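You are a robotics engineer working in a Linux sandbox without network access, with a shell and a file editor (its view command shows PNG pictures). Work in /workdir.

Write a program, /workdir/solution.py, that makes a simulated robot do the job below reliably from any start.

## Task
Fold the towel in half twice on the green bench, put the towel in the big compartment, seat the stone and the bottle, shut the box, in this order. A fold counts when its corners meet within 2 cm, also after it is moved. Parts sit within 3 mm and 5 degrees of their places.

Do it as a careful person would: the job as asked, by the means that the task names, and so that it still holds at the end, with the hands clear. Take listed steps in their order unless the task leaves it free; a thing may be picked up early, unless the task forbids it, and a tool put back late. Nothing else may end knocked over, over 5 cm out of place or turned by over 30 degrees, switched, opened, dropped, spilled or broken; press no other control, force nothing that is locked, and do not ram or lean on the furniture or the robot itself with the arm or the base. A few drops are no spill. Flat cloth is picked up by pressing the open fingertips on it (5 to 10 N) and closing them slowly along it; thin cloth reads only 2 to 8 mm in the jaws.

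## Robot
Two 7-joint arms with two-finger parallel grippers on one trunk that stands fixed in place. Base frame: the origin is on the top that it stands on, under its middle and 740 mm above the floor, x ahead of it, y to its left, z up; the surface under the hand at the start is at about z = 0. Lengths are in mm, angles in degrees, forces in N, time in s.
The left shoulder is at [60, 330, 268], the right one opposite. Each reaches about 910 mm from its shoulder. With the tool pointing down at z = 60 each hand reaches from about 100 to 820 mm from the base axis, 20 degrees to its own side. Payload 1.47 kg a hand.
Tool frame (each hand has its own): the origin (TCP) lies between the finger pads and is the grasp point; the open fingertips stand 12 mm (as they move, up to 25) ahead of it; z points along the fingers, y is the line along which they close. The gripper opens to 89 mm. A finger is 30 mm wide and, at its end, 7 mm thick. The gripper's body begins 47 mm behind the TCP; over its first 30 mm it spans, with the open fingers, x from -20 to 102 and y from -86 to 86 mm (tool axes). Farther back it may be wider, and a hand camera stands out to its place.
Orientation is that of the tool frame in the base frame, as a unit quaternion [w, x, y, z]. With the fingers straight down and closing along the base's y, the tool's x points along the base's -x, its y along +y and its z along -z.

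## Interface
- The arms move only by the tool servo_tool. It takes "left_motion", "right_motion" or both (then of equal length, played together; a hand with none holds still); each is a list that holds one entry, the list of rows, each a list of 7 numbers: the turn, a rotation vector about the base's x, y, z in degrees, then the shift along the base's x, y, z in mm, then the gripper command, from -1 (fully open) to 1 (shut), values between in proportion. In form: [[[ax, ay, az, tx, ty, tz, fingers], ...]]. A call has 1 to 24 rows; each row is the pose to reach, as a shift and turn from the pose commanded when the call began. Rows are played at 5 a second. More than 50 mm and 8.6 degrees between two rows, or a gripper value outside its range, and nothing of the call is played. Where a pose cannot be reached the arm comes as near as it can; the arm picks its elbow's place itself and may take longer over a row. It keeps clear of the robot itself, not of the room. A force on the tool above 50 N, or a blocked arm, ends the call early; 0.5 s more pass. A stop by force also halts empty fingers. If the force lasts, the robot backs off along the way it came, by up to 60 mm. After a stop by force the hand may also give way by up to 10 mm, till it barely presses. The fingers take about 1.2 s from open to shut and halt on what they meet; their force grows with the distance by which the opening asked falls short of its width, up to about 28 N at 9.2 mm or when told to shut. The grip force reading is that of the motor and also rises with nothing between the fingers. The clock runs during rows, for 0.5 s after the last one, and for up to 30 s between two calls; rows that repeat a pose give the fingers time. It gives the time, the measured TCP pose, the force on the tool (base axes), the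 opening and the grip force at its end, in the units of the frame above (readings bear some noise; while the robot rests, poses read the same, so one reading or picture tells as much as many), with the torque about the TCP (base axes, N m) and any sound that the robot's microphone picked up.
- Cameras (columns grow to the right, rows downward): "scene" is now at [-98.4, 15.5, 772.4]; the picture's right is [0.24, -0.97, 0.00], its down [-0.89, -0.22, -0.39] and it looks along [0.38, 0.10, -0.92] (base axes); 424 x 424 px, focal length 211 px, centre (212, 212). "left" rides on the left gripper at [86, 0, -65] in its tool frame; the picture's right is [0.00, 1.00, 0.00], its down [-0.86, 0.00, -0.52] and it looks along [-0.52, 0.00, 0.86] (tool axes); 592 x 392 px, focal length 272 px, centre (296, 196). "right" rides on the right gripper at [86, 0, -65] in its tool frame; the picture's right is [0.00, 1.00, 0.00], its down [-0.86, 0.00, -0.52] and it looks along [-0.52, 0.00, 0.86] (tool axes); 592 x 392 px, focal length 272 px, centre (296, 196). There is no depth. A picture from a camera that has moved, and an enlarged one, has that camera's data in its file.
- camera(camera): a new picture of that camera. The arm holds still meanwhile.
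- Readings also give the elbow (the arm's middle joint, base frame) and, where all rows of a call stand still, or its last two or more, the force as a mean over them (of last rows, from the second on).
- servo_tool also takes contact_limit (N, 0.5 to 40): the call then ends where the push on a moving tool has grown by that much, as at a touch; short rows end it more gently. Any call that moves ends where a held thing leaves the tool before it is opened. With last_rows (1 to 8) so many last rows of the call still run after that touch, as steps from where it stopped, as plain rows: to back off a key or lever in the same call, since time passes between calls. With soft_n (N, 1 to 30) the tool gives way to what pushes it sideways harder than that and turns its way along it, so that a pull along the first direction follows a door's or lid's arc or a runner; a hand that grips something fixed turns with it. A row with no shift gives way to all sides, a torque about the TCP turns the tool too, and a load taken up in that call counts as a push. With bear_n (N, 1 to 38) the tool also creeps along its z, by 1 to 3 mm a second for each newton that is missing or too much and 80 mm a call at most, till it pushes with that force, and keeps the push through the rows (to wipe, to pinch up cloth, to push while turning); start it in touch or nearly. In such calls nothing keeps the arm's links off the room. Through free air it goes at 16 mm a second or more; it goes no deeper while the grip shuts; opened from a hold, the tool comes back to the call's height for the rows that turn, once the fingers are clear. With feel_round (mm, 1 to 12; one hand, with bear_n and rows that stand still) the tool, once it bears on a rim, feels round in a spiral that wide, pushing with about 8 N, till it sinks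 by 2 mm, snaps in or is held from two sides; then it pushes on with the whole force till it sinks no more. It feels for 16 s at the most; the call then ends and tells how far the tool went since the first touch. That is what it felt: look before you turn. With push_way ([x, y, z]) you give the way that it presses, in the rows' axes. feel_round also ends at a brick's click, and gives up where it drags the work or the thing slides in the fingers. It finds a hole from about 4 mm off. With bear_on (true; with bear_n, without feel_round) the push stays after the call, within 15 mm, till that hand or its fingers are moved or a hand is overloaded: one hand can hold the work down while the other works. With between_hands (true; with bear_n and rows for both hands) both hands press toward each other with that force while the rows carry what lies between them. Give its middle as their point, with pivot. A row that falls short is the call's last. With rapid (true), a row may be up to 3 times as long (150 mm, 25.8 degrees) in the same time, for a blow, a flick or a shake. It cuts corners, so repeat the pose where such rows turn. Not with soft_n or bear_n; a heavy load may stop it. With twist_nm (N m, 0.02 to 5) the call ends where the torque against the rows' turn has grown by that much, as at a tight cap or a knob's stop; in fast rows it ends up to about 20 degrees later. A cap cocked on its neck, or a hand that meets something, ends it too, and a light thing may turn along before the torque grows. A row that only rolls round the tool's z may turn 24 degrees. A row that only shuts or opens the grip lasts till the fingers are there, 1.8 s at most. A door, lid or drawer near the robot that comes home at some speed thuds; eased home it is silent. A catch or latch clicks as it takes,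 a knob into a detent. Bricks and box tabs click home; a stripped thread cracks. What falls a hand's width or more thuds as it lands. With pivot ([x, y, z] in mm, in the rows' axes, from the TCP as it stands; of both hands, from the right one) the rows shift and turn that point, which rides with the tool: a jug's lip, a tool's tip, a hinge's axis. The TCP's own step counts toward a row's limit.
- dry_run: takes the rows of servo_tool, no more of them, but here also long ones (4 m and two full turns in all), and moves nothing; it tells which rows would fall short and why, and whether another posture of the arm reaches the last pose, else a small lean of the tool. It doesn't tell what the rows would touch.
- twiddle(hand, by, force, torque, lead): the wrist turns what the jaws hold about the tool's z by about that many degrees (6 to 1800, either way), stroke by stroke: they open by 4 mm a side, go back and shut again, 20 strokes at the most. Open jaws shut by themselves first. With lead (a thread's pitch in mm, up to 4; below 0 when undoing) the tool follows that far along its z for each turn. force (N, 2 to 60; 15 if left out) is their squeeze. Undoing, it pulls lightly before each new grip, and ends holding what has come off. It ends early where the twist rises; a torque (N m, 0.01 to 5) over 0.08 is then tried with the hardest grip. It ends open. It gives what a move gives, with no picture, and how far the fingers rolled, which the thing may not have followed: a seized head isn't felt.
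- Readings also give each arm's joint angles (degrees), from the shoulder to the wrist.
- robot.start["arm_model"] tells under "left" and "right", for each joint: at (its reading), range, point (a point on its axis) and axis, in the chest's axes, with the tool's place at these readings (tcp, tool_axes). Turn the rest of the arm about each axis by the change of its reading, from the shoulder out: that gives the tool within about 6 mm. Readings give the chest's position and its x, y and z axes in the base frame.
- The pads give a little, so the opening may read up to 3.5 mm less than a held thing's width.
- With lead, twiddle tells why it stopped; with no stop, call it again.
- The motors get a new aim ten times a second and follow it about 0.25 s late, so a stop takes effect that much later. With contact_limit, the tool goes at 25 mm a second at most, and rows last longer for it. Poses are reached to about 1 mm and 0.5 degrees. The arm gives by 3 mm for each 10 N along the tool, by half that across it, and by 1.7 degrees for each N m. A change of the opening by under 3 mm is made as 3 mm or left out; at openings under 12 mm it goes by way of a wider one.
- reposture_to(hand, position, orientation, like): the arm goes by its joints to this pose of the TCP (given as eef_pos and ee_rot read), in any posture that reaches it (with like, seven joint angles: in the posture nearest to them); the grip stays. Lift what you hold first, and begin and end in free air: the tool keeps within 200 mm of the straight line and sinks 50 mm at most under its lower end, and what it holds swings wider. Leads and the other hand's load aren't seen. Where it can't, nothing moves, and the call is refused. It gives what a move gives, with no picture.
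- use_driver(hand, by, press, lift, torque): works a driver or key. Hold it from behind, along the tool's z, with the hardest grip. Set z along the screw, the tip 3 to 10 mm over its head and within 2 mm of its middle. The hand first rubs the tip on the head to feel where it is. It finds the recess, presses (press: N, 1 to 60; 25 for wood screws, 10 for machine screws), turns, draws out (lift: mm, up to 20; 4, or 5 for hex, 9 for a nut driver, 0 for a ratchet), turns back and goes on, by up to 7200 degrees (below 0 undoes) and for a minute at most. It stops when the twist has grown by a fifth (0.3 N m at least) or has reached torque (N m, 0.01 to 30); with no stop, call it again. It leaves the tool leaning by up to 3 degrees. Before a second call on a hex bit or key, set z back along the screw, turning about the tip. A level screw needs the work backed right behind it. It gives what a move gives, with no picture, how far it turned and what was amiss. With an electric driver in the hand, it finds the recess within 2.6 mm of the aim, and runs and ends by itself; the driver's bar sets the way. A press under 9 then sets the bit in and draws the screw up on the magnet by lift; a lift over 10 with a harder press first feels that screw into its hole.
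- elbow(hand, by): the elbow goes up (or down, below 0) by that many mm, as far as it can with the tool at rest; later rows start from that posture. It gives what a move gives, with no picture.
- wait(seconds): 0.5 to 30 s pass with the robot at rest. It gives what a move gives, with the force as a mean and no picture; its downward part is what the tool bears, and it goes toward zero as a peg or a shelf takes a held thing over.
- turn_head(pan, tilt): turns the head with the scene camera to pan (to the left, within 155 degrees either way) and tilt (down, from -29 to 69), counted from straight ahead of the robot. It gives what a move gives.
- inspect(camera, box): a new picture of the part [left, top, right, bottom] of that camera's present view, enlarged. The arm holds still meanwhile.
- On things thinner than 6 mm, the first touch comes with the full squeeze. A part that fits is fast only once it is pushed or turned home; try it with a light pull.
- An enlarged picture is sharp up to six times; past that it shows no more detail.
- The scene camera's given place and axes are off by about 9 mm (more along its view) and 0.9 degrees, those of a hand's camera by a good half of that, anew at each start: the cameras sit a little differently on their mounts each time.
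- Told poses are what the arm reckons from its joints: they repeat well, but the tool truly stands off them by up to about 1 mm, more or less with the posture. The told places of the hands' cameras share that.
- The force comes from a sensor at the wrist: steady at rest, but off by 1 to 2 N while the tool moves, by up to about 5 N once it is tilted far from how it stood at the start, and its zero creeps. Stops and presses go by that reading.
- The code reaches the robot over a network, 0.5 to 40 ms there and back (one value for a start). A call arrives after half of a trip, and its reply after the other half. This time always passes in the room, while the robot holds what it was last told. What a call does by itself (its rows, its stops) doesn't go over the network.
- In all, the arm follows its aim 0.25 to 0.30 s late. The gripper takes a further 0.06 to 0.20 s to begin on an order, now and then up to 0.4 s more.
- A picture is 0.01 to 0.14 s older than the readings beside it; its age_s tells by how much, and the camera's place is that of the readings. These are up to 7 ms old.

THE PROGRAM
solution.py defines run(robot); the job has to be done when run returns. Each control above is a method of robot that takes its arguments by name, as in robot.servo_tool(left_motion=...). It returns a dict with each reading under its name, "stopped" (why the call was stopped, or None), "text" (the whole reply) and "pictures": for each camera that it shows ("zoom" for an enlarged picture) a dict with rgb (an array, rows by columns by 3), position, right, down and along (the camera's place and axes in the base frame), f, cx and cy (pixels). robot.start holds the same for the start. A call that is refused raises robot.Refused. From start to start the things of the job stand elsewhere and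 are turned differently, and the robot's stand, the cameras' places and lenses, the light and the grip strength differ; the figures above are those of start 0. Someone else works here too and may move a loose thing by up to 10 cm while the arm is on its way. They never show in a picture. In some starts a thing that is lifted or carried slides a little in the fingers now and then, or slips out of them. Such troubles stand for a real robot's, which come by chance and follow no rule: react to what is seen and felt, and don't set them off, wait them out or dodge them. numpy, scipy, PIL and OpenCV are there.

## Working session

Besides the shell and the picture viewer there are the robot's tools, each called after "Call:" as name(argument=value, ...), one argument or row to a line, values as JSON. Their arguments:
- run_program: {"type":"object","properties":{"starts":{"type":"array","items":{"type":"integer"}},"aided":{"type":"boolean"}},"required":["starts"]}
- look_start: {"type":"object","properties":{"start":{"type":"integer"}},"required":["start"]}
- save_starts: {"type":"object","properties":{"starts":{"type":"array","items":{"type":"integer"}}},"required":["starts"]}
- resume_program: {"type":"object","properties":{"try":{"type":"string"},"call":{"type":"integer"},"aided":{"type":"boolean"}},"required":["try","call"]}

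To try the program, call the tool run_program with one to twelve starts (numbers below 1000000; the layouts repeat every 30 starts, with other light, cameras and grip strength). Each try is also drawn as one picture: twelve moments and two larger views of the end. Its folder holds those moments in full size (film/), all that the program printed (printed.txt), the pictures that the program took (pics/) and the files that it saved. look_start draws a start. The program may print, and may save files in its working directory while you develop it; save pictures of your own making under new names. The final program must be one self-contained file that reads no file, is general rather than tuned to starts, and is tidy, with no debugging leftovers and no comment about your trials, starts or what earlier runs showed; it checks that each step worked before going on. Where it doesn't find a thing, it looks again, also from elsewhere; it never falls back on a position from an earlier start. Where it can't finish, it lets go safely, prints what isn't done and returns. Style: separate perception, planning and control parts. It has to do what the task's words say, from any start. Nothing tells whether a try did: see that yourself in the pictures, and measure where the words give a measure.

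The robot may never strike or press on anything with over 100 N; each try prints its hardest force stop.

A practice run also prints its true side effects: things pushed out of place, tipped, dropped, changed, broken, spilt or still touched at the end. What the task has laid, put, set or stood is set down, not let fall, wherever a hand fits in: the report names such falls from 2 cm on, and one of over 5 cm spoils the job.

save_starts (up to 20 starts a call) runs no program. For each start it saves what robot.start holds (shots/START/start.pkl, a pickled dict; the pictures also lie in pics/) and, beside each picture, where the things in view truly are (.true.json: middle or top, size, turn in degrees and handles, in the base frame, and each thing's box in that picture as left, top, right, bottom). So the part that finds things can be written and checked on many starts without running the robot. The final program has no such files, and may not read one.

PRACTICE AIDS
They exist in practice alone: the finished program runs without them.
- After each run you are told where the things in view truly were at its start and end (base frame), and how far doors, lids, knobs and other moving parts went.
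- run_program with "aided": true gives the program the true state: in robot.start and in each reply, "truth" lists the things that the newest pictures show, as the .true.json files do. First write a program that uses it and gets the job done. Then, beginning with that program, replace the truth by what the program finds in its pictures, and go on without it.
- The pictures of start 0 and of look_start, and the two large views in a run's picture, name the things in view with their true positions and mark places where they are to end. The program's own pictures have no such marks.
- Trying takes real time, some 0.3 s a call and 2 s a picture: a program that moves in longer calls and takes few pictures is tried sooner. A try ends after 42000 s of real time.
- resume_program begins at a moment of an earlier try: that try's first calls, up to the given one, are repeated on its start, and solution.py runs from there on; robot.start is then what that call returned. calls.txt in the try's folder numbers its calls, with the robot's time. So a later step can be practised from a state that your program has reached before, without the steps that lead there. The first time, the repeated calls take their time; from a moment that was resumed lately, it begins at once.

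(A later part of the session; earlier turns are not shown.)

View /workdir/dev/m.png

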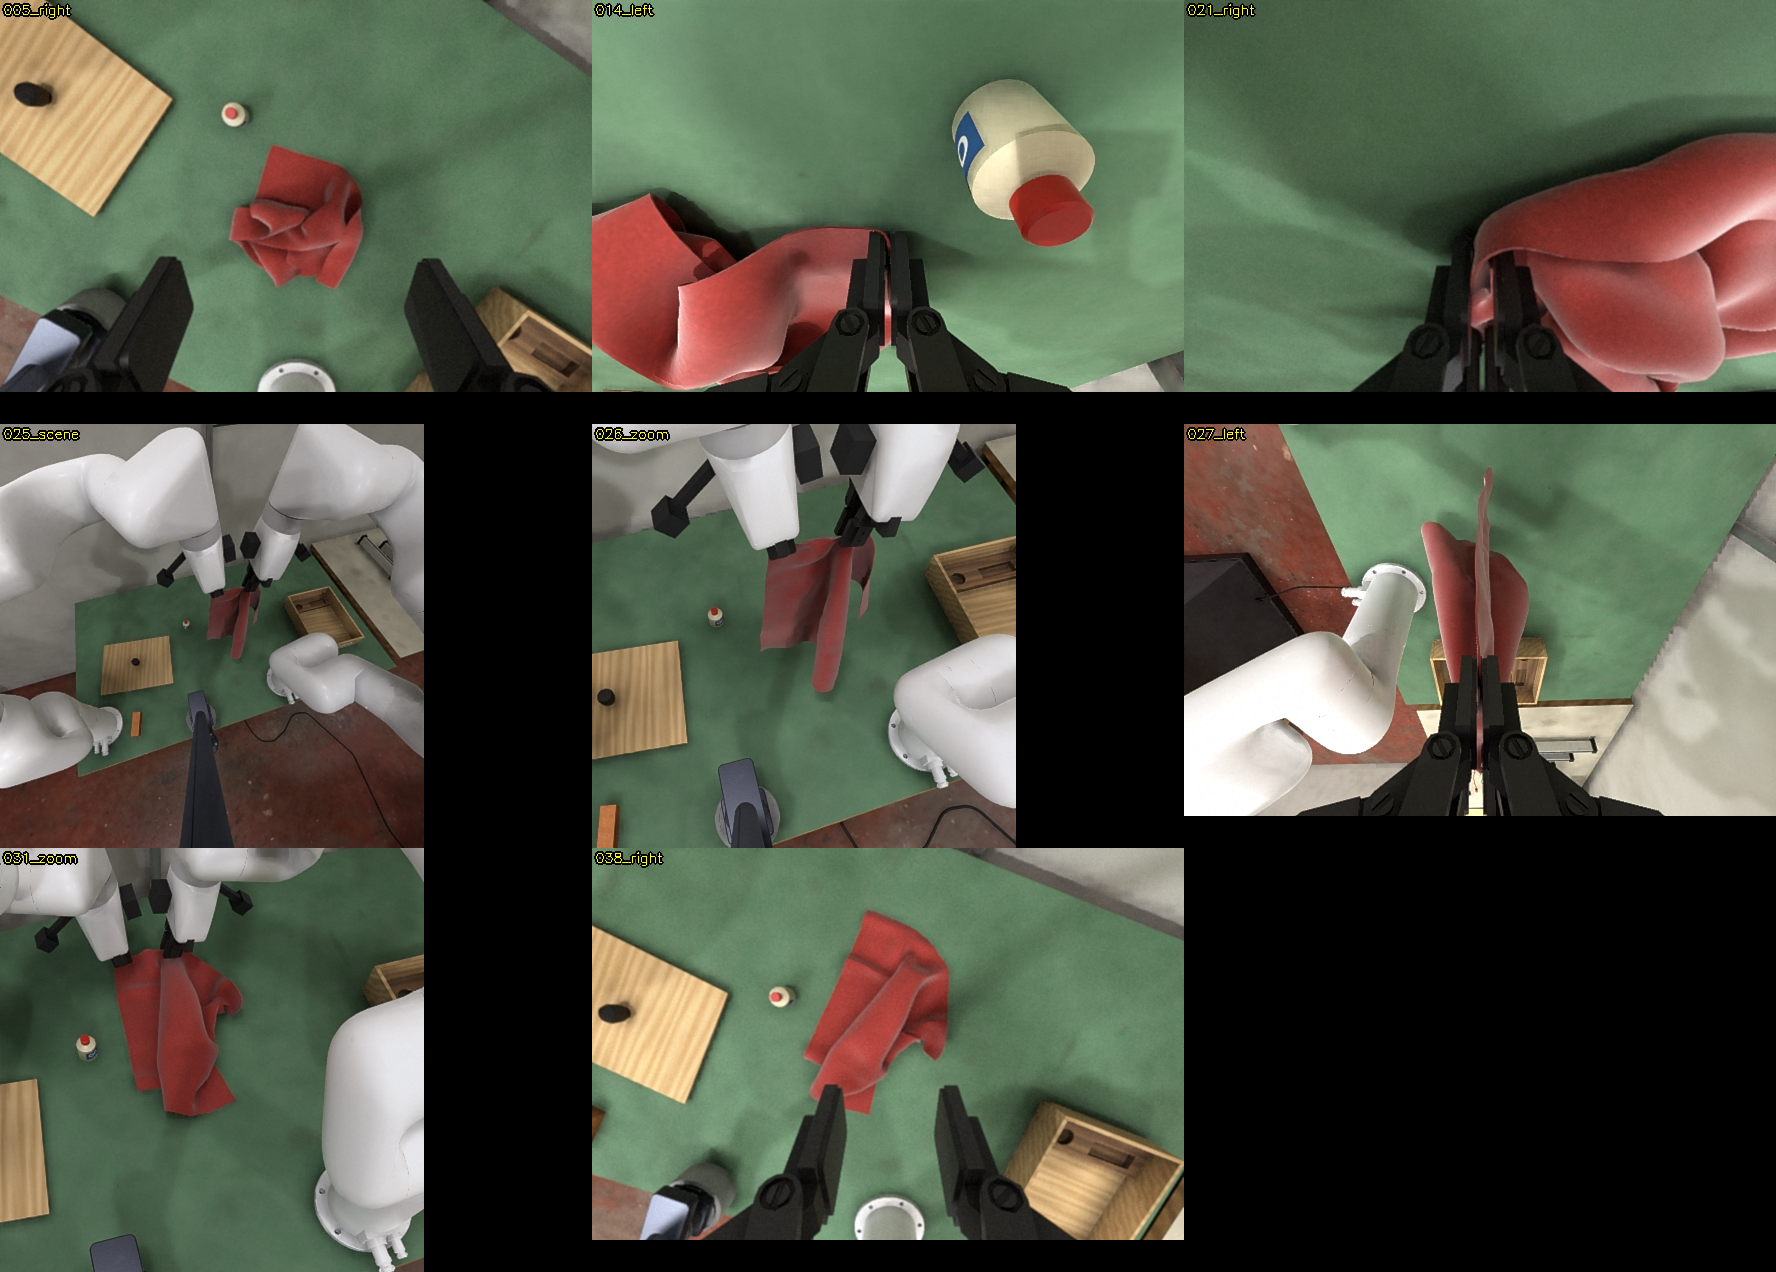

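```bash
cd /workdir; cat > solution.py <<'EOF'
import sys; sys.path.insert(0,'/workdir/dev')
from xl2 import *
def run(robot):
    x=X(robot)
    v=x.look('right'); K=x.towel()
    A,B=K[3,:2],K[0,:2]   # A far, B near
    e=unit(B-A); n=np.array([0,-1.]); n=unit(n-e*(n@e))
    x.travel('right',Pose(np.array([330,-330,150.]),tool_axes(180)))
    x.pinch({'left':x.pinch_pose(A+15*e+10*n,yaw_cam(-e),0)})
    x.pinch({'right':x.pinch_pose(B-15*e+10*n,yaw_cam(-e),0)}); x.look('right'); x.towel()
    l,r=x.aim['left'].point,x.aim['right'].point; m=(l+r)/2; a=heading(l-r); s=norm((l-r)[:2]); print(m,a,s)
    def P(m,a,s):
        u=direction(a); U=at_height(u,0.)
        return {'left':Pose(np.array(m)+U*s/2,tool_axes(yaw_cam(u))),'right':Pose(np.array(m)-U*s/2,tool_axes(yaw_cam(u)))}
    def to(m1,a1,s1,n,settle=0):
        nonlocal m,a,s
        m0,a0,s0=np.array(m),a,s; m1=np.array(m1,float)
        x.carry(lambda u:P(m0+(m1-m0)*u,a0+(a1-a0)*u,s0+(s1-s0)*u),n,settle); m,a,s=m1,a1,s1
    to([420,-170,300],a,s,8)
    to([330,-220,380],90,s,13,settle=2); x.say('hang')
    x.scene([400,-170],350); x.towel()
    for s1 in [235,245,255,262,268,274,280,286,292]:
        to(m,90,s1,1,settle=2); x.say(f'sep {s1}')
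        F=x.force('left')-x.force('right')
        if F[1]<-3: break
    x.scene([400,-170],350); x.towel(); x.look('left'); x.look('right')
    to([215,-220,335],90,s-2,4,settle=3)
    to([560,-220,30],90,s,18,settle=2); x.say('laid')
    x.scene([400,-220]); x.towel()
    x.grip({'left':40,'right':40},3)
    x.move({h:x.aim[h].shifted([0,0,90]) for h in HANDS})
    x.standby('left')
    x.above('right',[400,-220],430); x.towel()
EOF
```

```text
(no output)
```

Call:
resume_program(
  try="011_start19",
  call=30,
  aided=true,
)

```text
start 19: the program crashed; ended at 57 s after 3 calls; force stops 1, the hardest at 186 N; side effects: none; picture: runs/012_start19/film.png
truly, at the start (base frame, mm): towel middle [291.0, -171.0, 14.0], its own corners [[273.0, -173.0, 1.0], [237.0, -217.0, 13.0], [243.0, -240.0, 10.0], [372.0, -79.0, 1.0]], 30% lying open; green bench top [314.0, -164.0, 0.0], turned -87.0 degrees; cleaning kit box middle [255.0, -574.0, 31.0], turned -89.0 degrees; oilstone middle [37.0, 219.0, 13.0], turned 171.0 degrees; dropper bottle middle [377.0, -21.0, 23.0], turned -50.0 degrees; kit box lid middle [258.0, 199.0, 20.0], turned 176.0 degrees
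truly, at the end (base frame, mm): towel middle [385.0, -166.0, 11.0], its own corners [[325.0, -82.0, 1.0], [246.0, -214.0, 5.0], [379.0, -270.0, 32.0], [543.0, -90.0, 1.0]], 47% lying open; green bench top [314.0, -164.0, 0.0], turned -87.0 degrees; big compartment top [224.0, -575.0, 6.0], turned -89.0 degrees; cleaning kit box middle [255.0, -574.0, 31.0], turned -89.0 degrees; oilstone middle [37.0, 219.0, 13.0], turned 171.0 degrees; dropper bottle middle [377.0, -21.0, 23.0], turned -50.0 degrees; kit box lid middle [258.0, 199.0, 20.0], turned 176.0 degrees
   towel  [[325.0, -82.0, 1.0], [246.0, -214.0, 5.0], [379.0, -270.0, 32.0], [543.0, -90.0, 1.0]] open 0.47 top 46.0 {}
Traceback (most recent call last):
  File "solution.py", line 9, in run
    x.pinch({'left':x.pinch_pose(A+15*e+10*n,yaw_cam(-e),0)})
    ~~~~~~~^^^^^^^^^^^^^^^^^^^^^^^^^^^^^^^^^^^^^^^^^^^^^^^^^^
  File "/workdir/dev/xl2.py", line 39, in pinch
    for h,p in goals.items(): s.travel(h,p.shifted(UP*75))
                              ~~~~~~~~^^^^^^^^^^^^^^^^^^^^
  File "/workdir/dev/xl2.py", line 25, in travel
    s.reposture(h,q)
    ~~~~~~~~~~~^^^^^
  File "/workdir/dev/lib.py", line 468, in reposture
    raise Trouble(self.reply["stopped"] or "the arm did not reach its posture")
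lib.Trouble: stopped (left hand): the force on the tool passed its limit at 186 N (the readings are from after the stop); the commanded pose is now the measured one
```

View /workdir/runs/012_start19/film.png

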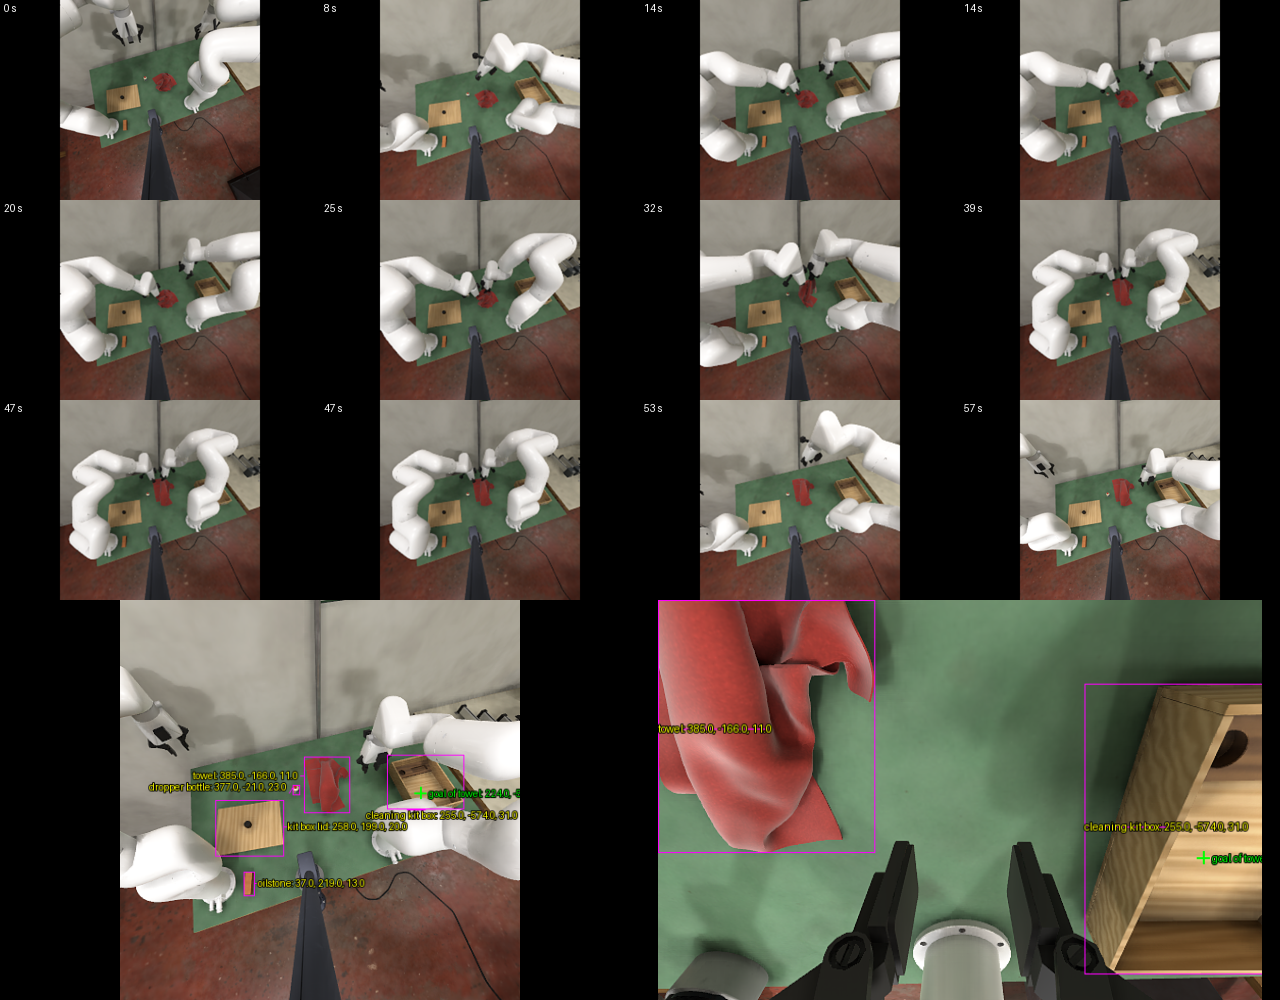

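```bash
cd /workdir; cat > src/f_route.py <<'EOF'


@dataclass
class Room:
    """What the arms have to keep clear of: walls as (point, inward normal) and named things on the bench."""
    bench: Rect = None
    walls: list = field(default_factory=list)
    things: dict = field(default_factory=dict)

    def without(self, *names):
        return replace(self, things={name: thing for name, thing in self.things.items() if name not in names})

    def with_thing(self, name, thing):
        return replace(self, things={**self.things, name: thing})


def posture_gap(hand, joints, room, other_joints=None, opening=FULL_OPENING, load=0.0):
    """Least distance of a travelling arm from everything; `load` is how far a held thing hangs under the fingers."""
    tool = arm_chain(hand, joints)[2].shifted(-load * UP)
    lowest = (tool.point[..., None, :] + gripper_points(opening) @ np.swapaxes(tool.axes, -1, -2))[..., 2].min(-1)
    gaps = [room_gap(hand, joints, room.walls), things_gap(tool, opening, room.things.values()), lowest]
    if other_joints is not None:
        gaps.append(arms_gap(*((joints, other_joints) if hand == "left" else (other_joints, joints))))
    return np.nan_to_num(np.min(gaps, axis=0), nan=-99.0)


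def tucked_posture(hand, swing, radius, height, wrist):
    point = at_height(SHOULDER[hand][:2] + radius * direction(swing), height)
    joints = upright_posture(hand, Pose(point, tool_axes(swing + 180)))
    joints[[0, 6]] = swing, wrist
    return joints


def leg_is_plain(hand, postures):
    """Whether the tool stays so near its straight line that the arm takes this leg as it is."""
    points = arm_chain(hand, postures)[2].point
    line = points[-1] - points[0]
    along = ((points - points[0]) @ line / max(line @ line, 1.0)).clip(0, 1)[:, None]
    sag = min(points[0, 2], points[-1, 2]) - points[:, 2].min()
    return norm(points - points[0] - along * line).max() < 160.0 and sag < 35.0


def find_route(hand, start, goal, gap_of):
    """Postures to pass on the way to `goal` so that `gap_of` stays wide, or None."""
    wanted = min(35.0, gap_of(start) - 3.0, gap_of(goal) - 3.0)
    routes = [[]]
    for parts in ([0.5], [0.0], [1.0], [0.0, 1.0], [0.25, 0.75], [0.0, 0.5, 1.0], [0.0, 0.33, 0.67, 1.0]):
        for radius, height in itertools.product((430, 340, 260, 210), (180, 300, 420)):
            between = [start + (goal - start) * part for part in parts]
            routes.append([tucked_posture(hand, joints[0], radius, height, joints[6]) for joints in between])
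    routes = [[start, *route, goal] for route in routes]
    best, best_gap = None, min(8.0, wanted)
    for route in sorted(routes, key=lambda route: (np.abs(np.diff(route, axis=0)).max(1) + 35).sum()):
        legs = [np.linspace(a, b, int(np.abs(b - a)[:6].max() / 3 + abs(b[6] - a[6]) / 12) + 3)
                for a, b in zip(route, route[1:])]
        gap = gap_of(np.concatenate(legs)).min()
        if gap > best_gap - 1e-6 and all(leg_is_plain(hand, leg) for leg in legs):
            best, best_gap = route[1:], gap
            if gap >= wanted:
                break
    return best


def resting_posture(hand):
    side = 1 if hand == "left" else -1
    return tucked_posture(hand, side * 55.0, 320.0, 260.0, 0.0)
EOF
python3 - <<'EOF'
import re
p='/workdir/dev/xl2.py'; s=open(p).read()
s=s.replace('''        super().__init__(r); s.n=0; s.t0=time.time()
''','''        super().__init__(r); s.n=0; s.t0=time.time()
        from truth import things_of,rect_of
        th=things_of(start); b=rect_of(th['green bench']); u=left_of(direction(b.yaw)); u=u*np.sign(u[0])
        s.room=Room(b,[(b.centre+u*325,-u)] if b.centre[0]>235 else [(b.centre-u*325,u)],{k:rect_of(t) for k,t in th.items() if k not in('towel','green bench')})
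''').replace('def __init__(s,r):','def __init__(s,r,start):')
s=s.replace('''        s.reposture(h,q)
    def standby(s,h):
        sg=1 if h=='left' else -1
        s.travel(h,Pose(np.array([400,sg*560.,230]),tool_axes(180+sg*35)))
''','''        s.go(h,q)
    def go(s,h,q):
        g=lambda j:posture_gap(h,j,s.room,s.joints(other(h)),s.opening[h])
        assert g(q)>0,('goal gap',g(q))
        r=find_route(h,s.joints(h),q,g); assert r is not None
        for j in r: s.reposture(h,j)
    def standby(s,h): s.go(h,resting_posture(h))
''')
s=s.replace("if joint_slack(upright_posture(h,Pose(p,A)))>3: break","q=upright_posture(h,Pose(p,A))\n            if joint_slack(q)>3 and room_gap(h,q,s.room.walls)>15: break")
open(p,'w').write(s)
EOF
python3 dev/build.py; sed -i 's/x=X(robot)/x=X(robot,19)/' solution.py
cd dev; python3 - <<'EOF'
from xl2 import *
from truth import *
th=things_of(19); b=rect_of(th['green bench']); u=left_of(direction(b.yaw)); u=u*np.sign(u[0])
room=Room(b,[(b.centre+u*325,-u)],{k:rect_of(t) for k,t in th.items() if k not in('towel','green bench')})
a=upright_posture('left',Pose(np.array([400,560.,230]),tool_axes(215))); g=upright_posture('left',Pose(np.array([528,-100.,100]),tool_axes(180)))
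L=np.linspace(a,g,12); print(arm_chain('left',L)[2].point, posture_gap('left',L,room))
t=time.time(); r=find_route('left',a,g,lambda j:posture_gap('left',j,room,resting_posture('right'))); print(time.time()-t,[arm_chain('left',j)[2].point for j in r])
EOF
```

```text
[[ 400.   560.   230. ]
 [ 446.2  527.7  227.2]
 [ 489.1  487.4  222.5]
 [ 527.4  439.4  215.8]
 [ 559.6  384.3  207.3]
 [ 584.4  323.   197. ]
 [ 600.6  256.6  184.8]
 [ 607.3  186.4  171. ]
 [ 603.8  113.9  155.5]
 [ 589.4   40.9  138.4]
 [ 564.1  -31.   119.9]
 [ 528.  -100.   100. ]] [106.3  59.4  16.5 -21.2 -52.1 -75.1 -89.1 -93.  -86.3 -68.6 -39.8   0.1]
0.14768242835998535 [array([376.6,  39.1, 420. ]), array([ 528., -100.,  100.])]
```

```bash
cd /workdir; python3 - <<'EOF'
s=open('solution.py').read()
s=s.replace("x.pinch({'left':x.pinch_pose(A+15*e+10*n,yaw_cam(-e),0)})","x.pinch({'left':x.pinch_pose(A+12*e+12*n,yaw_cam(-e)-45,0)}); x.look('left')")
s=s.replace("Pose(np.array(m)+U*s/2,tool_axes(yaw_cam(u)))","Pose(np.array(m)+U*s/2,tool_axes(yaw_cam(u)-45))")
s=s.replace("to([560,-220,30]","to([535,-220,30]").replace("to([215,-220,335]","to([200,-200,335]").replace("-220,30]","-200,30]").replace("[330,-220,380]","[330,-200,380]")
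open('solution.py','w').write(s)
EOF
```

```text
(no output)
```

Call:
resume_program(
  try="011_start19",
  call=30,
  aided=true,
)

```text
start 19: the program crashed; ended at 79 s after 16 calls; force stops 0; side effects: shop towel is still touched; picture: runs/013_start19/film.png
truly, at the start (base frame, mm): towel middle [291.0, -171.0, 14.0], its own corners [[273.0, -173.0, 1.0], [237.0, -217.0, 13.0], [243.0, -240.0, 10.0], [372.0, -79.0, 1.0]], 30% lying open; green bench top [314.0, -164.0, 0.0], turned -87.0 degrees; cleaning kit box middle [255.0, -574.0, 31.0], turned -89.0 degrees; oilstone middle [37.0, 219.0, 13.0], turned 171.0 degrees; dropper bottle middle [377.0, -21.0, 23.0], turned -50.0 degrees; kit box lid middle [258.0, 199.0, 20.0], turned 176.0 degrees
truly, at the end (base frame, mm): towel middle [392.0, -180.0, 142.0], its own corners [[264.0, -136.0, 270.0], [250.0, -170.0, 3.0], [529.0, -233.0, 1.0], [517.0, -168.0, 247.0]], 19% lying open; big compartment top [224.0, -575.0, 6.0], turned -89.0 degrees; cleaning kit box middle [255.0, -574.0, 31.0], turned -89.0 degrees; oilstone middle [37.0, 219.0, 13.0], turned 171.0 degrees; dropper bottle middle [377.0, -21.0, 23.0], turned -50.0 degrees; kit box lid middle [258.0, 199.0, 20.0], turned 176.0 degrees
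   towel  [[325.0, -82.0, 1.0], [246.0, -214.0, 5.0], [379.0, -270.0, 32.0], [543.0, -90.0, 1.0]] open 0.47 top 46.0 {}
[pinch] t66.1 real 20 l:[ 530.7 -104.    26.3] F[-1.1 -1.   7. ] w2.5 g27.8 []
[pinch] t75.4 real 54 r:[340.5 -92.5  26.7] F[-0.9 -0.1  7.1] w2.5 g28.1 []
   towel  [[328.0, -67.0, 5.0], [243.0, -194.0, 4.0], [395.0, -280.0, 28.0], [532.0, -104.0, 2.0]] open 0.47 top 34.0 {}
[435.6 -98.2  29.5] -3.4600436278912183 190.54734319848183
Traceback (most recent call last):
  File "solution.py", line 19, in run
    to([420,-170,300],a,s,8)
    ~~^^^^^^^^^^^^^^^^^^^^^^
  File "solution.py", line 18, in to
    x.carry(lambda u:P(m0+(m1-m0)*u,a0+(a1-a0)*u,s0+(s1-s0)*u),n,settle); m,a,s=m1,a1,s1
    ~~~~~~~^^^^^^^^^^^^^^^^^^^^^^^^^^^^^^^^^^^^^^^^^^^^^^^^^^^^^^^^^^^^^
  File "/workdir/dev/xl2.py", line 55, in carry
    s.play({h:[p[h] for p in P] for h in P[0]})
    ~~~~~~^^^^^^^^^^^^^^^^^^^^^^^^^^^^^^^^^^^^^
  File "/workdir/dev/lib.py", line 507, in play
    raise (Slipped if "left the" in stopped or "slip" in stopped else Trouble)(stopped or "out of reach")
lib.Trouble: out of reach
```

```bash
cd /workdir; ls runs/013_start19/pics runs/013_start19/film; cat runs/013_start19/calls.txt | tail -18; python3 dev/mont.py 2 800x530 $(ls runs/013_start19/pics/*.png | tail -3) $(ls runs/013_start19/film/*.png | tail -3)
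```

```text
runs/013_start19/film:
00_53s.png
01_53s.png
02_59s.png
03_59s.png
04_66s.png
05_66s.png
06_72s.png
07_72s.png
08_79s.png
09_79s.png
10_79s.png
11_79s.png

runs/013_start19/pics:
040_right.json
040_right.png
041_right.json
041_right.png
051_left.json
051_left.png
058_right.json
058_right.png
29 53.3 s reposture_to
30 53.3 s camera
31 53.3 s camera
32 54.6 s reposture_to
33 57.0 s reposture_to
34 58.7 s reposture_to
35 60.5 s servo_tool
36 61.7 s servo_tool
37 66.1 s servo_tool
38 66.8 s servo_tool
39 66.8 s camera
40 68.7 s reposture_to
41 70.4 s servo_tool
42 71.6 s servo_tool
43 75.4 s servo_tool
44 76.1 s servo_tool
45 76.1 s camera
46 78.5 s servo_tool
```

View /workdir/dev/m.png

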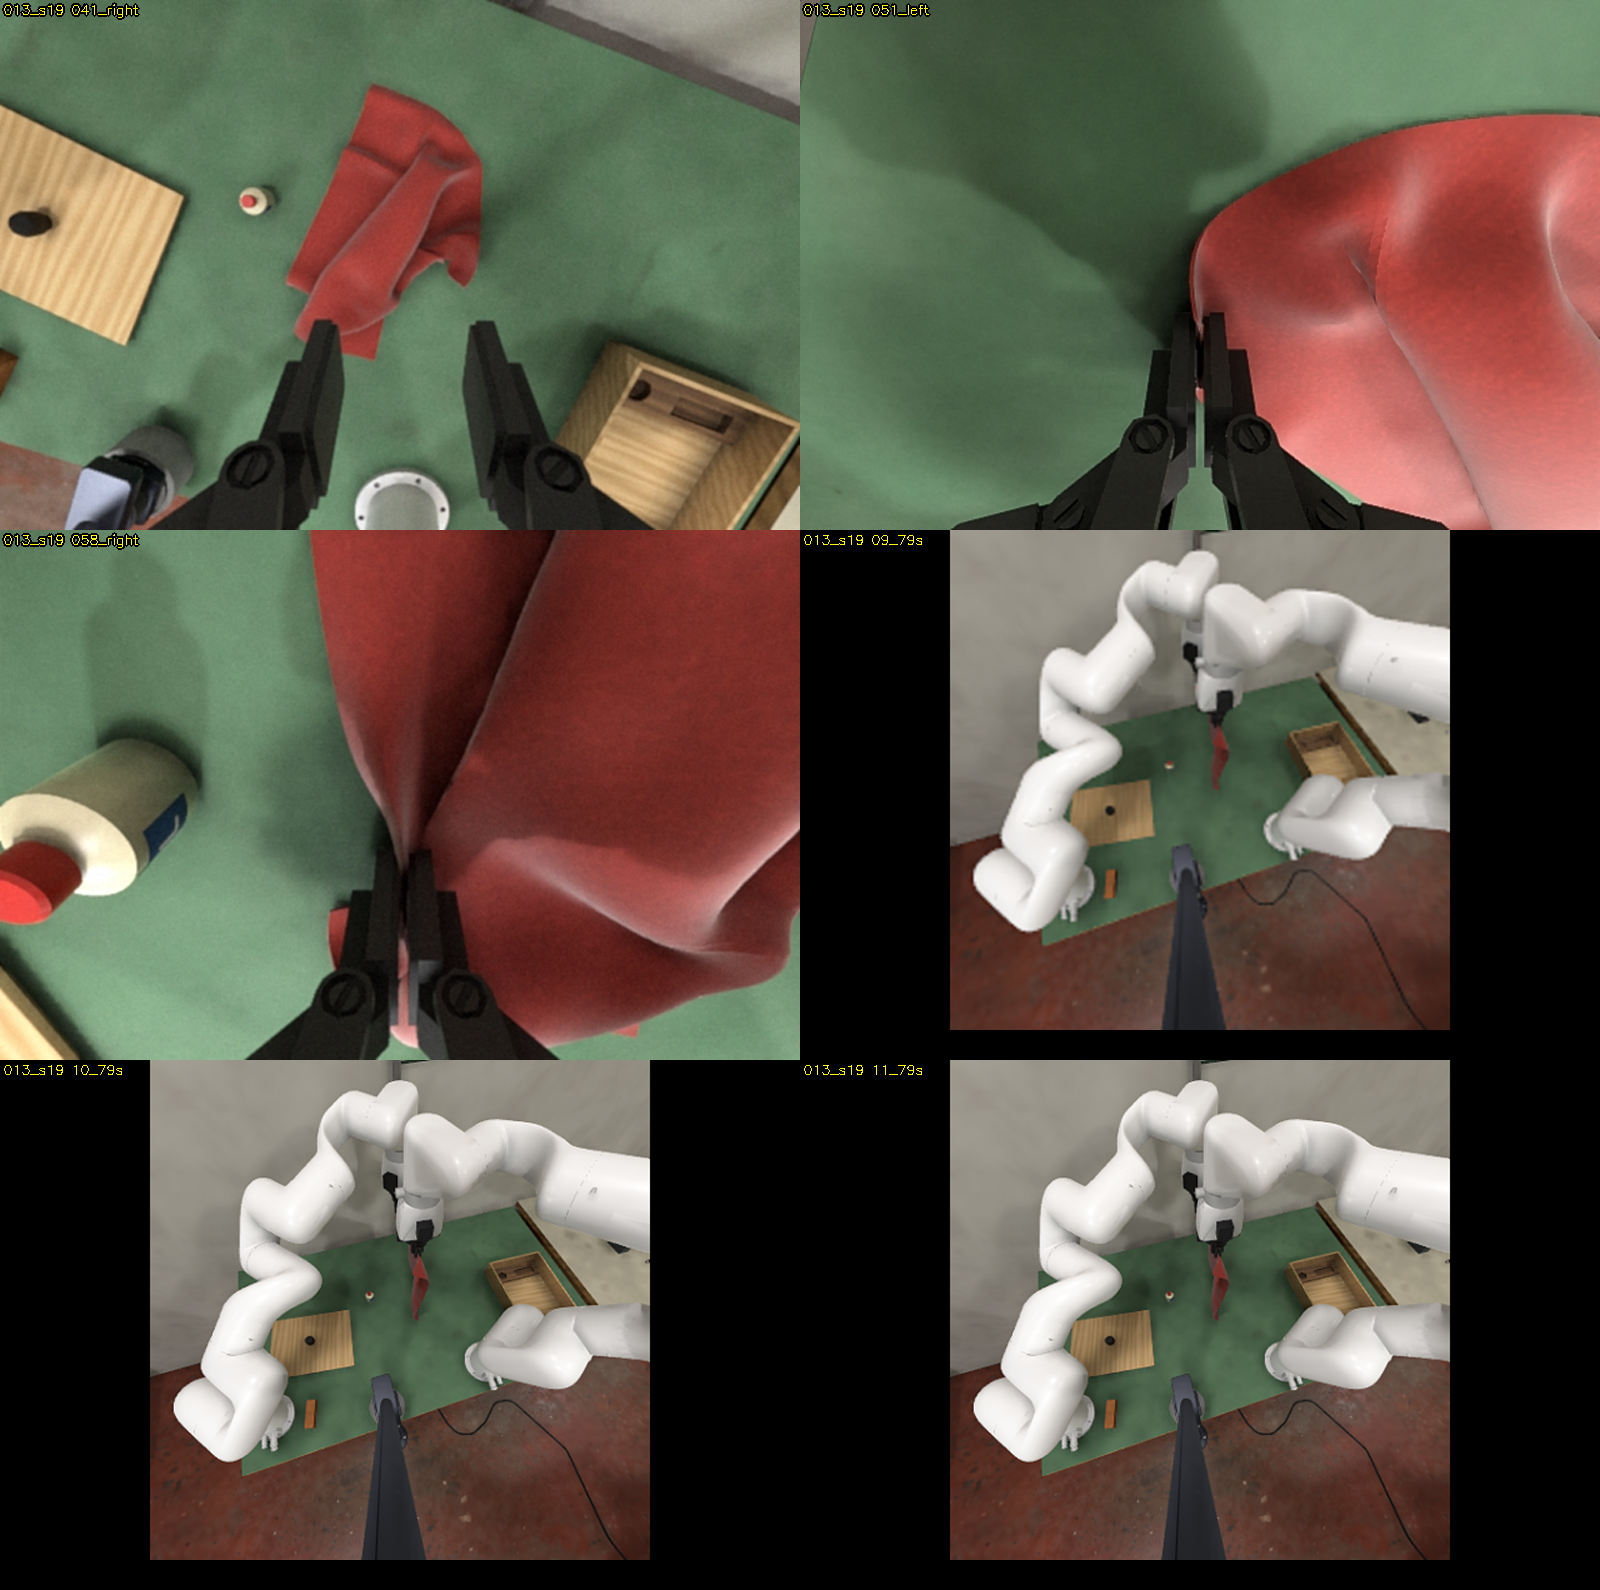

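```bash
cd /workdir; cat > solution.py <<'EOF'
import sys; sys.path.insert(0,'/workdir/dev')
from xl2 import *
def run(robot):
    x=X(robot,19); x.opening={'left':0,'right':0}; x.say('start'); print(x.pose('left').angles(),x.pose('right').angles())
    x.look('right'); x.look('left'); x.towel()
    l,r=x.aim['left'].point,x.aim['right'].point; m=(l+r)/2; a=-3; s=norm((l-r)[:2]); print(m,a,s)
    def P(m,a,s):
        u=direction(a); U=at_height(u,0.)
        return {'left':Pose(np.array(m)+U*s/2,tool_axes(yaw_cam(u)-45)),'right':Pose(np.array(m)-U*s/2,tool_axes(yaw_cam(u)))}
    def to(m1,a1,s1,n,settle=0):
        nonlocal m,a,s
        m0,a0,s0=np.array(m),a,s; m1=np.array(m1,float)
        x.carry(lambda u:P(m0+(m1-m0)*u,a0+(a1-a0)*u,s0+(s1-s0)*u),n,settle); m,a,s=m1,a1,s1
    m=np.array([380,-140,290.]); x.move(P(m,a,s))
    to([330,-170,350],90,s,13,settle=2); x.say('hang')
    x.scene([400,-170],350); x.towel()
    for s1 in [210,225,235,245,252,258,264,270,276,282,288]:
        to(m,90,s1,1,settle=2); x.say(f'sep {s1}')
        F=x.force('left')-x.force('right')
        if F[1]<-3: break
    x.scene([400,-170],350); x.towel(); x.look('left'); x.look('right')
    to([200,-200,335],90,s-2,4,settle=3)
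    to([535,-200,30],90,s,18,settle=2); x.say('laid')
    x.scene([400,-220]); x.towel()
    x.grip({'left':40,'right':40},3)
    x.move({h:x.aim[h].shifted([0,0,90]) for h in HANDS})
    x.standby('left')
    x.above('right',[400,-220],430); x.towel()
EOF
```

```text
(no output)
```

Call:
resume_program(
  try="013_start19",
  call=46,
  aided=true,
)

```text
start 19: the program ran to its end; ended at 103 s after 19 calls; force stops 0; side effects: none; picture: runs/014_start19/film.png
truly, at the start (base frame, mm): towel middle [291.0, -171.0, 14.0], its own corners [[273.0, -173.0, 1.0], [237.0, -217.0, 13.0], [243.0, -240.0, 10.0], [372.0, -79.0, 1.0]], 30% lying open; green bench top [314.0, -164.0, 0.0], turned -87.0 degrees; cleaning kit box middle [255.0, -574.0, 31.0], turned -89.0 degrees; oilstone middle [37.0, 219.0, 13.0], turned 171.0 degrees; dropper bottle middle [377.0, -21.0, 23.0], turned -50.0 degrees; kit box lid middle [258.0, 199.0, 20.0], turned 176.0 degrees
truly, at the end (base frame, mm): towel middle [421.0, -208.0, 2.0], its own corners [[555.0, -372.0, 4.0], [251.0, -341.0, 1.0], [291.0, -39.0, 1.0], [575.0, -98.0, 17.0]], 98% lying open; green bench top [314.0, -164.0, 0.0], turned -87.0 degrees; big compartment top [224.0, -575.0, 6.0], turned -89.0 degrees; cleaning kit box middle [255.0, -574.0, 31.0], turned -89.0 degrees; oilstone middle [37.0, 219.0, 13.0], turned 171.0 degrees; dropper bottle middle [377.0, -21.0, 23.0], turned -50.0 degrees; kit box lid middle [258.0, 199.0, 20.0], turned 176.0 degrees
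[start] t78.5 real 0 l:[ 515.6 -167.8  271.3] F[-0.9 -0.1  0. ] w2.5 g28.1 r:[ 323.9 -163.9  297.2] F[ 1.3 -0.2 -0.4] w2.5 g27.7 ['left hand out of reach, approached as far as the arm can: row 8 (row 8: the arm is stretched; short by 27.0 mm and 0.0 degrees)']
[131.3  -0.   -0.1] [176.8   0.    0.1]
   towel  [[267.0, -132.0, 270.0], [250.0, -171.0, 3.0], [529.0, -233.0, 1.0], [517.0, -168.0, 247.0]] open 0.19 top 288.0 {}
[ 419.8 -165.9  284.2] -3 191.73966725745618
[hang] t83.3 real 19 l:[329.5 -73.3 350.2] F[ 0.2 -0.5 -0.1] w2.5 g27.7 r:[ 330.6 -266.3  349.7] F[ 0.5  0.3 -0.2] w2.5 g27.9 []
   towel  [[303.0, -323.0, 307.0], [334.0, -307.0, 44.0], [401.0, -38.0, 69.0], [329.0, -73.0, 326.0]] open 0.14 top 340.0 {}
[sep 210] t84.5 real 24 l:[328.2 -69.  351.4] F[  0.1 -10.7   0.1] w2.5 g27.9 r:[ 329.4 -271.8  350. ] F[ 0.3 10.1 -0.7] w2.5 g27.6 []
   towel  [[302.0, -326.0, 305.0], [336.0, -312.0, 45.0], [373.0, -30.0, 67.0], [328.0, -69.0, 327.0]] open 0.11 top 341.0 {}
[laid] t91.1 real 48 l:[ 534.6 -100.    32.4] F[ 0.2 -5.3  0.5] w2.5 g27.9 r:[ 535.1 -300.2   30.1] F[-0.1  5.2  0.7] w2.5 g27.8 []
   towel  [[512.0, -365.0, 29.0], [250.0, -341.0, 1.0], [291.0, -39.0, 1.0], [534.0, -100.0, 8.0]] open 0.89 top 29.0 {}
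   towel  [[555.0, -372.0, 4.0], [251.0, -341.0, 1.0], [291.0, -39.0, 1.0], [575.0, -98.0, 17.0]] open 0.98 top 17.0 {}
```

```bash
cd /workdir; ls runs/014_start19/pics; cat runs/014_start19/calls.txt | tail -20; python3 dev/mont.py 3 592x424 $(ls runs/014_start19/pics/*.png | tail -9)
```

```text
062_right.json
062_right.png
063_left.json
063_left.png
066_scene.json
066_scene.png
067_zoom.json
067_zoom.png
069_zoom.json
069_zoom.png
070_left.json
070_left.png
071_right.json
071_right.png
075_zoom.json
075_zoom.png
083_right.json
083_right.png
46 78.5 s servo_tool
47 78.5 s camera
48 78.6 s camera
49 79.8 s servo_tool
50 83.3 s servo_tool
51 83.3 s camera
52 83.4 s inspect
53 84.5 s servo_tool
54 84.5 s inspect
55 84.6 s camera
56 84.6 s camera
57 86.6 s servo_tool
58 91.1 s servo_tool
59 91.1 s inspect
60 94.4 s servo_tool
61 95.6 s servo_tool
62 97.3 s reposture_to
63 100.0 s reposture_to
64 103.0 s reposture_to
65 103.0 s camera
```

View /workdir/dev/m.png

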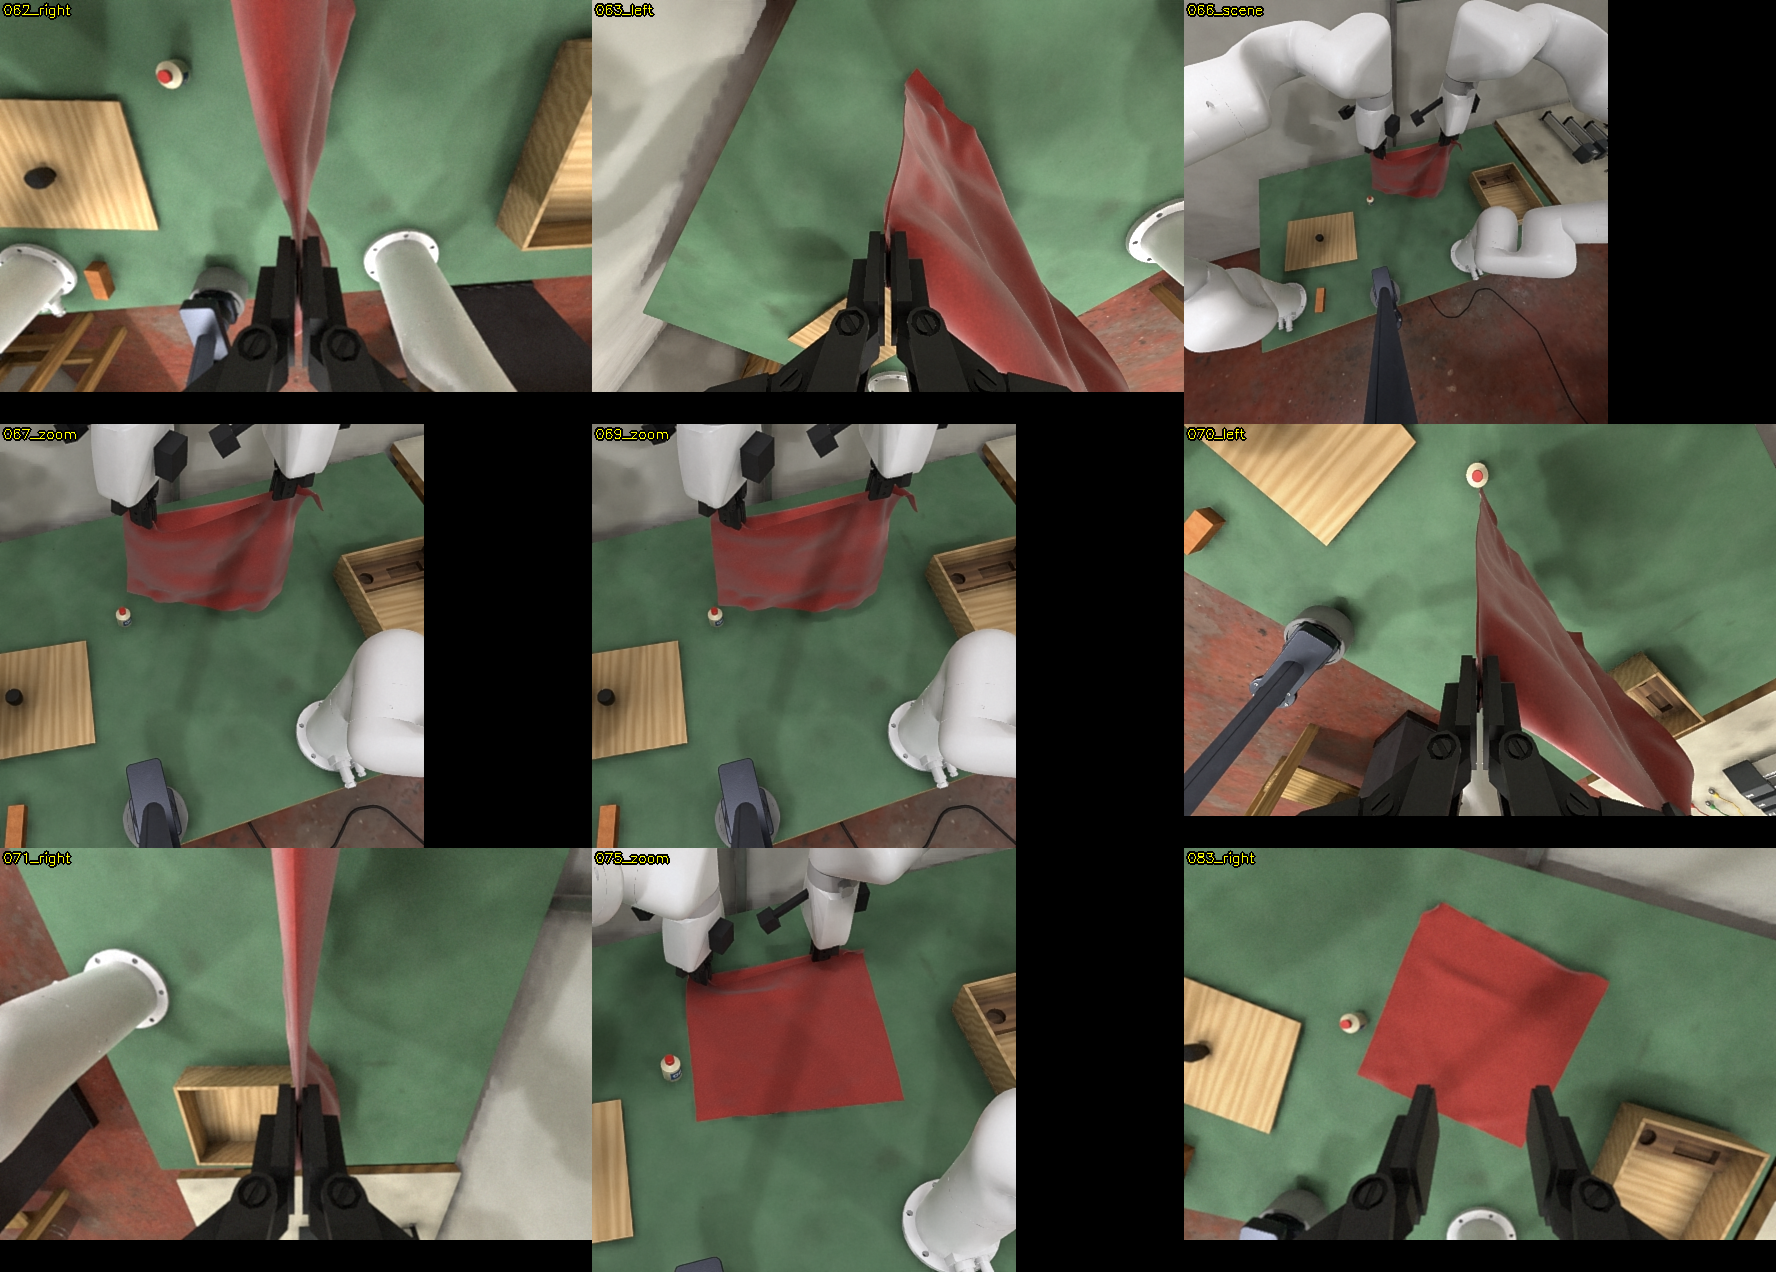

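```bash
cd /workdir; cat >> dev/xl2.py <<'EOF'
def spread(K,pairs): return [round(float(norm((K[a]-K[b])[:2]))) for a,b in pairs]
def fold_path(p0,p1,z1,peak,n):
    u=np.arange(1,n+1)/n; s=(1-np.cos(np.pi*u))/2*0.6+0.4*u
    return [at_height(p0[:2]+(p1[:2]-p0[:2])*a,p0[2]+(z1-p0[2])*a+peak*np.sin(np.pi*b)) for a,b in zip(s,u)],s
EOF
cat > solution.py <<'EOF'
import sys; sys.path.insert(0,'/workdir/dev')
from xl2 import *
def run(robot):
    x=X(robot,19)
    v=x.look('right'); K=x.towel()
    c=v.project(K[3]); x.look('right',[int(c[0]-60),int(c[1]-40),int(c[0]+60),int(c[1]+40)])
    d=unit((K[1]-K[2])[:2]); e=unit((K[0]-K[1])[:2])
    g=K[2,:2]+152*e+10*d
    yaw=heading(e)+180
    x.pinch({'right':x.pinch_pose(g,yaw,0,30)},w=30); x.look('right'); K=x.towel()
    x.above('left',[400,-200],400); K=x.towel()
    x.standby('left')
    t=(K[0]+K[1])/2; t=t[:2]-d*15
    P,s=fold_path(x.aim['right'].point,t,35,105,20)
    x.play({'right':[Pose(p,tool_axes(yaw)) for p in P[:10]]}); x.scene([400,-220]); x.look('right'); x.towel()
    x.play({'right':[Pose(p,tool_axes(yaw)) for p in P[10:]]}); x.scene([400,-220]); x.look('right'); x.towel(); x.say('over')
    x.grip({'right':40},3); x.look('right'); x.towel()
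    x.shift('right',UP*70,step=15); x.look('right'); K=x.towel()
    x.above('right',[400,-280],330); K=x.towel(); print(spread(K,[(1,2),(0,3)]))
EOF
```

```text
(no output)
```

Call:
resume_program(
  try="014_start19",
  call=65,
  aided=true,
)

```text
start 19: the program crashed; ended at 112 s after 8 calls; force stops 0; side effects: shop towel is still touched; picture: runs/015_start19/film.png
truly, at the start (base frame, mm): towel middle [291.0, -171.0, 14.0], its own corners [[273.0, -173.0, 1.0], [237.0, -217.0, 13.0], [243.0, -240.0, 10.0], [372.0, -79.0, 1.0]], 30% lying open; green bench top [314.0, -164.0, 0.0], turned -87.0 degrees; cleaning kit box middle [255.0, -574.0, 31.0], turned -89.0 degrees; oilstone middle [37.0, 219.0, 13.0], turned 171.0 degrees; dropper bottle middle [377.0, -21.0, 23.0], turned -50.0 degrees; kit box lid middle [258.0, 199.0, 20.0], turned 176.0 degrees
truly, at the end (base frame, mm): towel middle [423.0, -204.0, 2.0], its own corners [[554.0, -370.0, 1.0], [253.0, -336.0, 1.0], [291.0, -35.0, 1.0], [578.0, -92.0, 17.0]], 98% lying open; green bench top [314.0, -164.0, 0.0], turned -87.0 degrees; cleaning kit box middle [255.0, -574.0, 31.0], turned -89.0 degrees; oilstone middle [37.0, 219.0, 13.0], turned 171.0 degrees; dropper bottle middle [377.0, -21.0, 23.0], turned -50.0 degrees; kit box lid middle [258.0, 199.0, 20.0], turned 176.0 degrees
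   towel  [[555.0, -372.0, 4.0], [251.0, -341.0, 1.0], [291.0, -39.0, 1.0], [575.0, -98.0, 17.0]] open 0.98 top 17.0 {}
[pinch] t111.3 real 12 r:[441.9 -64.   25.3] F[ 0.1 -0.8  6.1] w0.0 g22.7 []
   towel  [[554.0, -370.0, 1.0], [253.0, -336.0, 1.0], [291.0, -35.0, 1.0], [578.0, -92.0, 17.0]] open 0.98 top 17.0 {}
Traceback (most recent call last):
  File "solution.py", line 11, in run
    x.above('left',[400,-200],400); K=x.towel()
    ~~~~~~~^^^^^^^^^^^^^^^^^^^^^^^
  File "/workdir/dev/xl2.py", line 41, in above
    s.travel(h,Pose(p,A)); return s.look(h)
    ~~~~~~~~^^^^^^^^^^^^^
  File "/workdir/dev/xl2.py", line 28, in travel
    s.go(h,q)
    ~~~~^^^^^
  File "/workdir/dev/xl2.py", line 31, in go
    assert g(q)>0,('goal gap',g(q))
           ^^^^^^
AssertionError: ('goal gap', np.float64(-28.46463005585062))
```

```bash
cd /workdir; ls runs/015_start19/pics; cat runs/015_start19/calls.txt | tail -9; python3 dev/mont.py 2 800x530 $(ls runs/015_start19/pics/*.png | tail -2)
```

```text
085_right.json
085_right.png
086_right.json
086_right.png
087_zoom.json
087_zoom.png
094_right.json
094_right.png
65 103.0 s camera
66 103.0 s camera
67 103.0 s inspect
68 104.8 s reposture_to
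69 106.5 s servo_tool
70 107.8 s servo_tool
71 111.3 s servo_tool
72 112.1 s servo_tool
73 112.1 s camera
```

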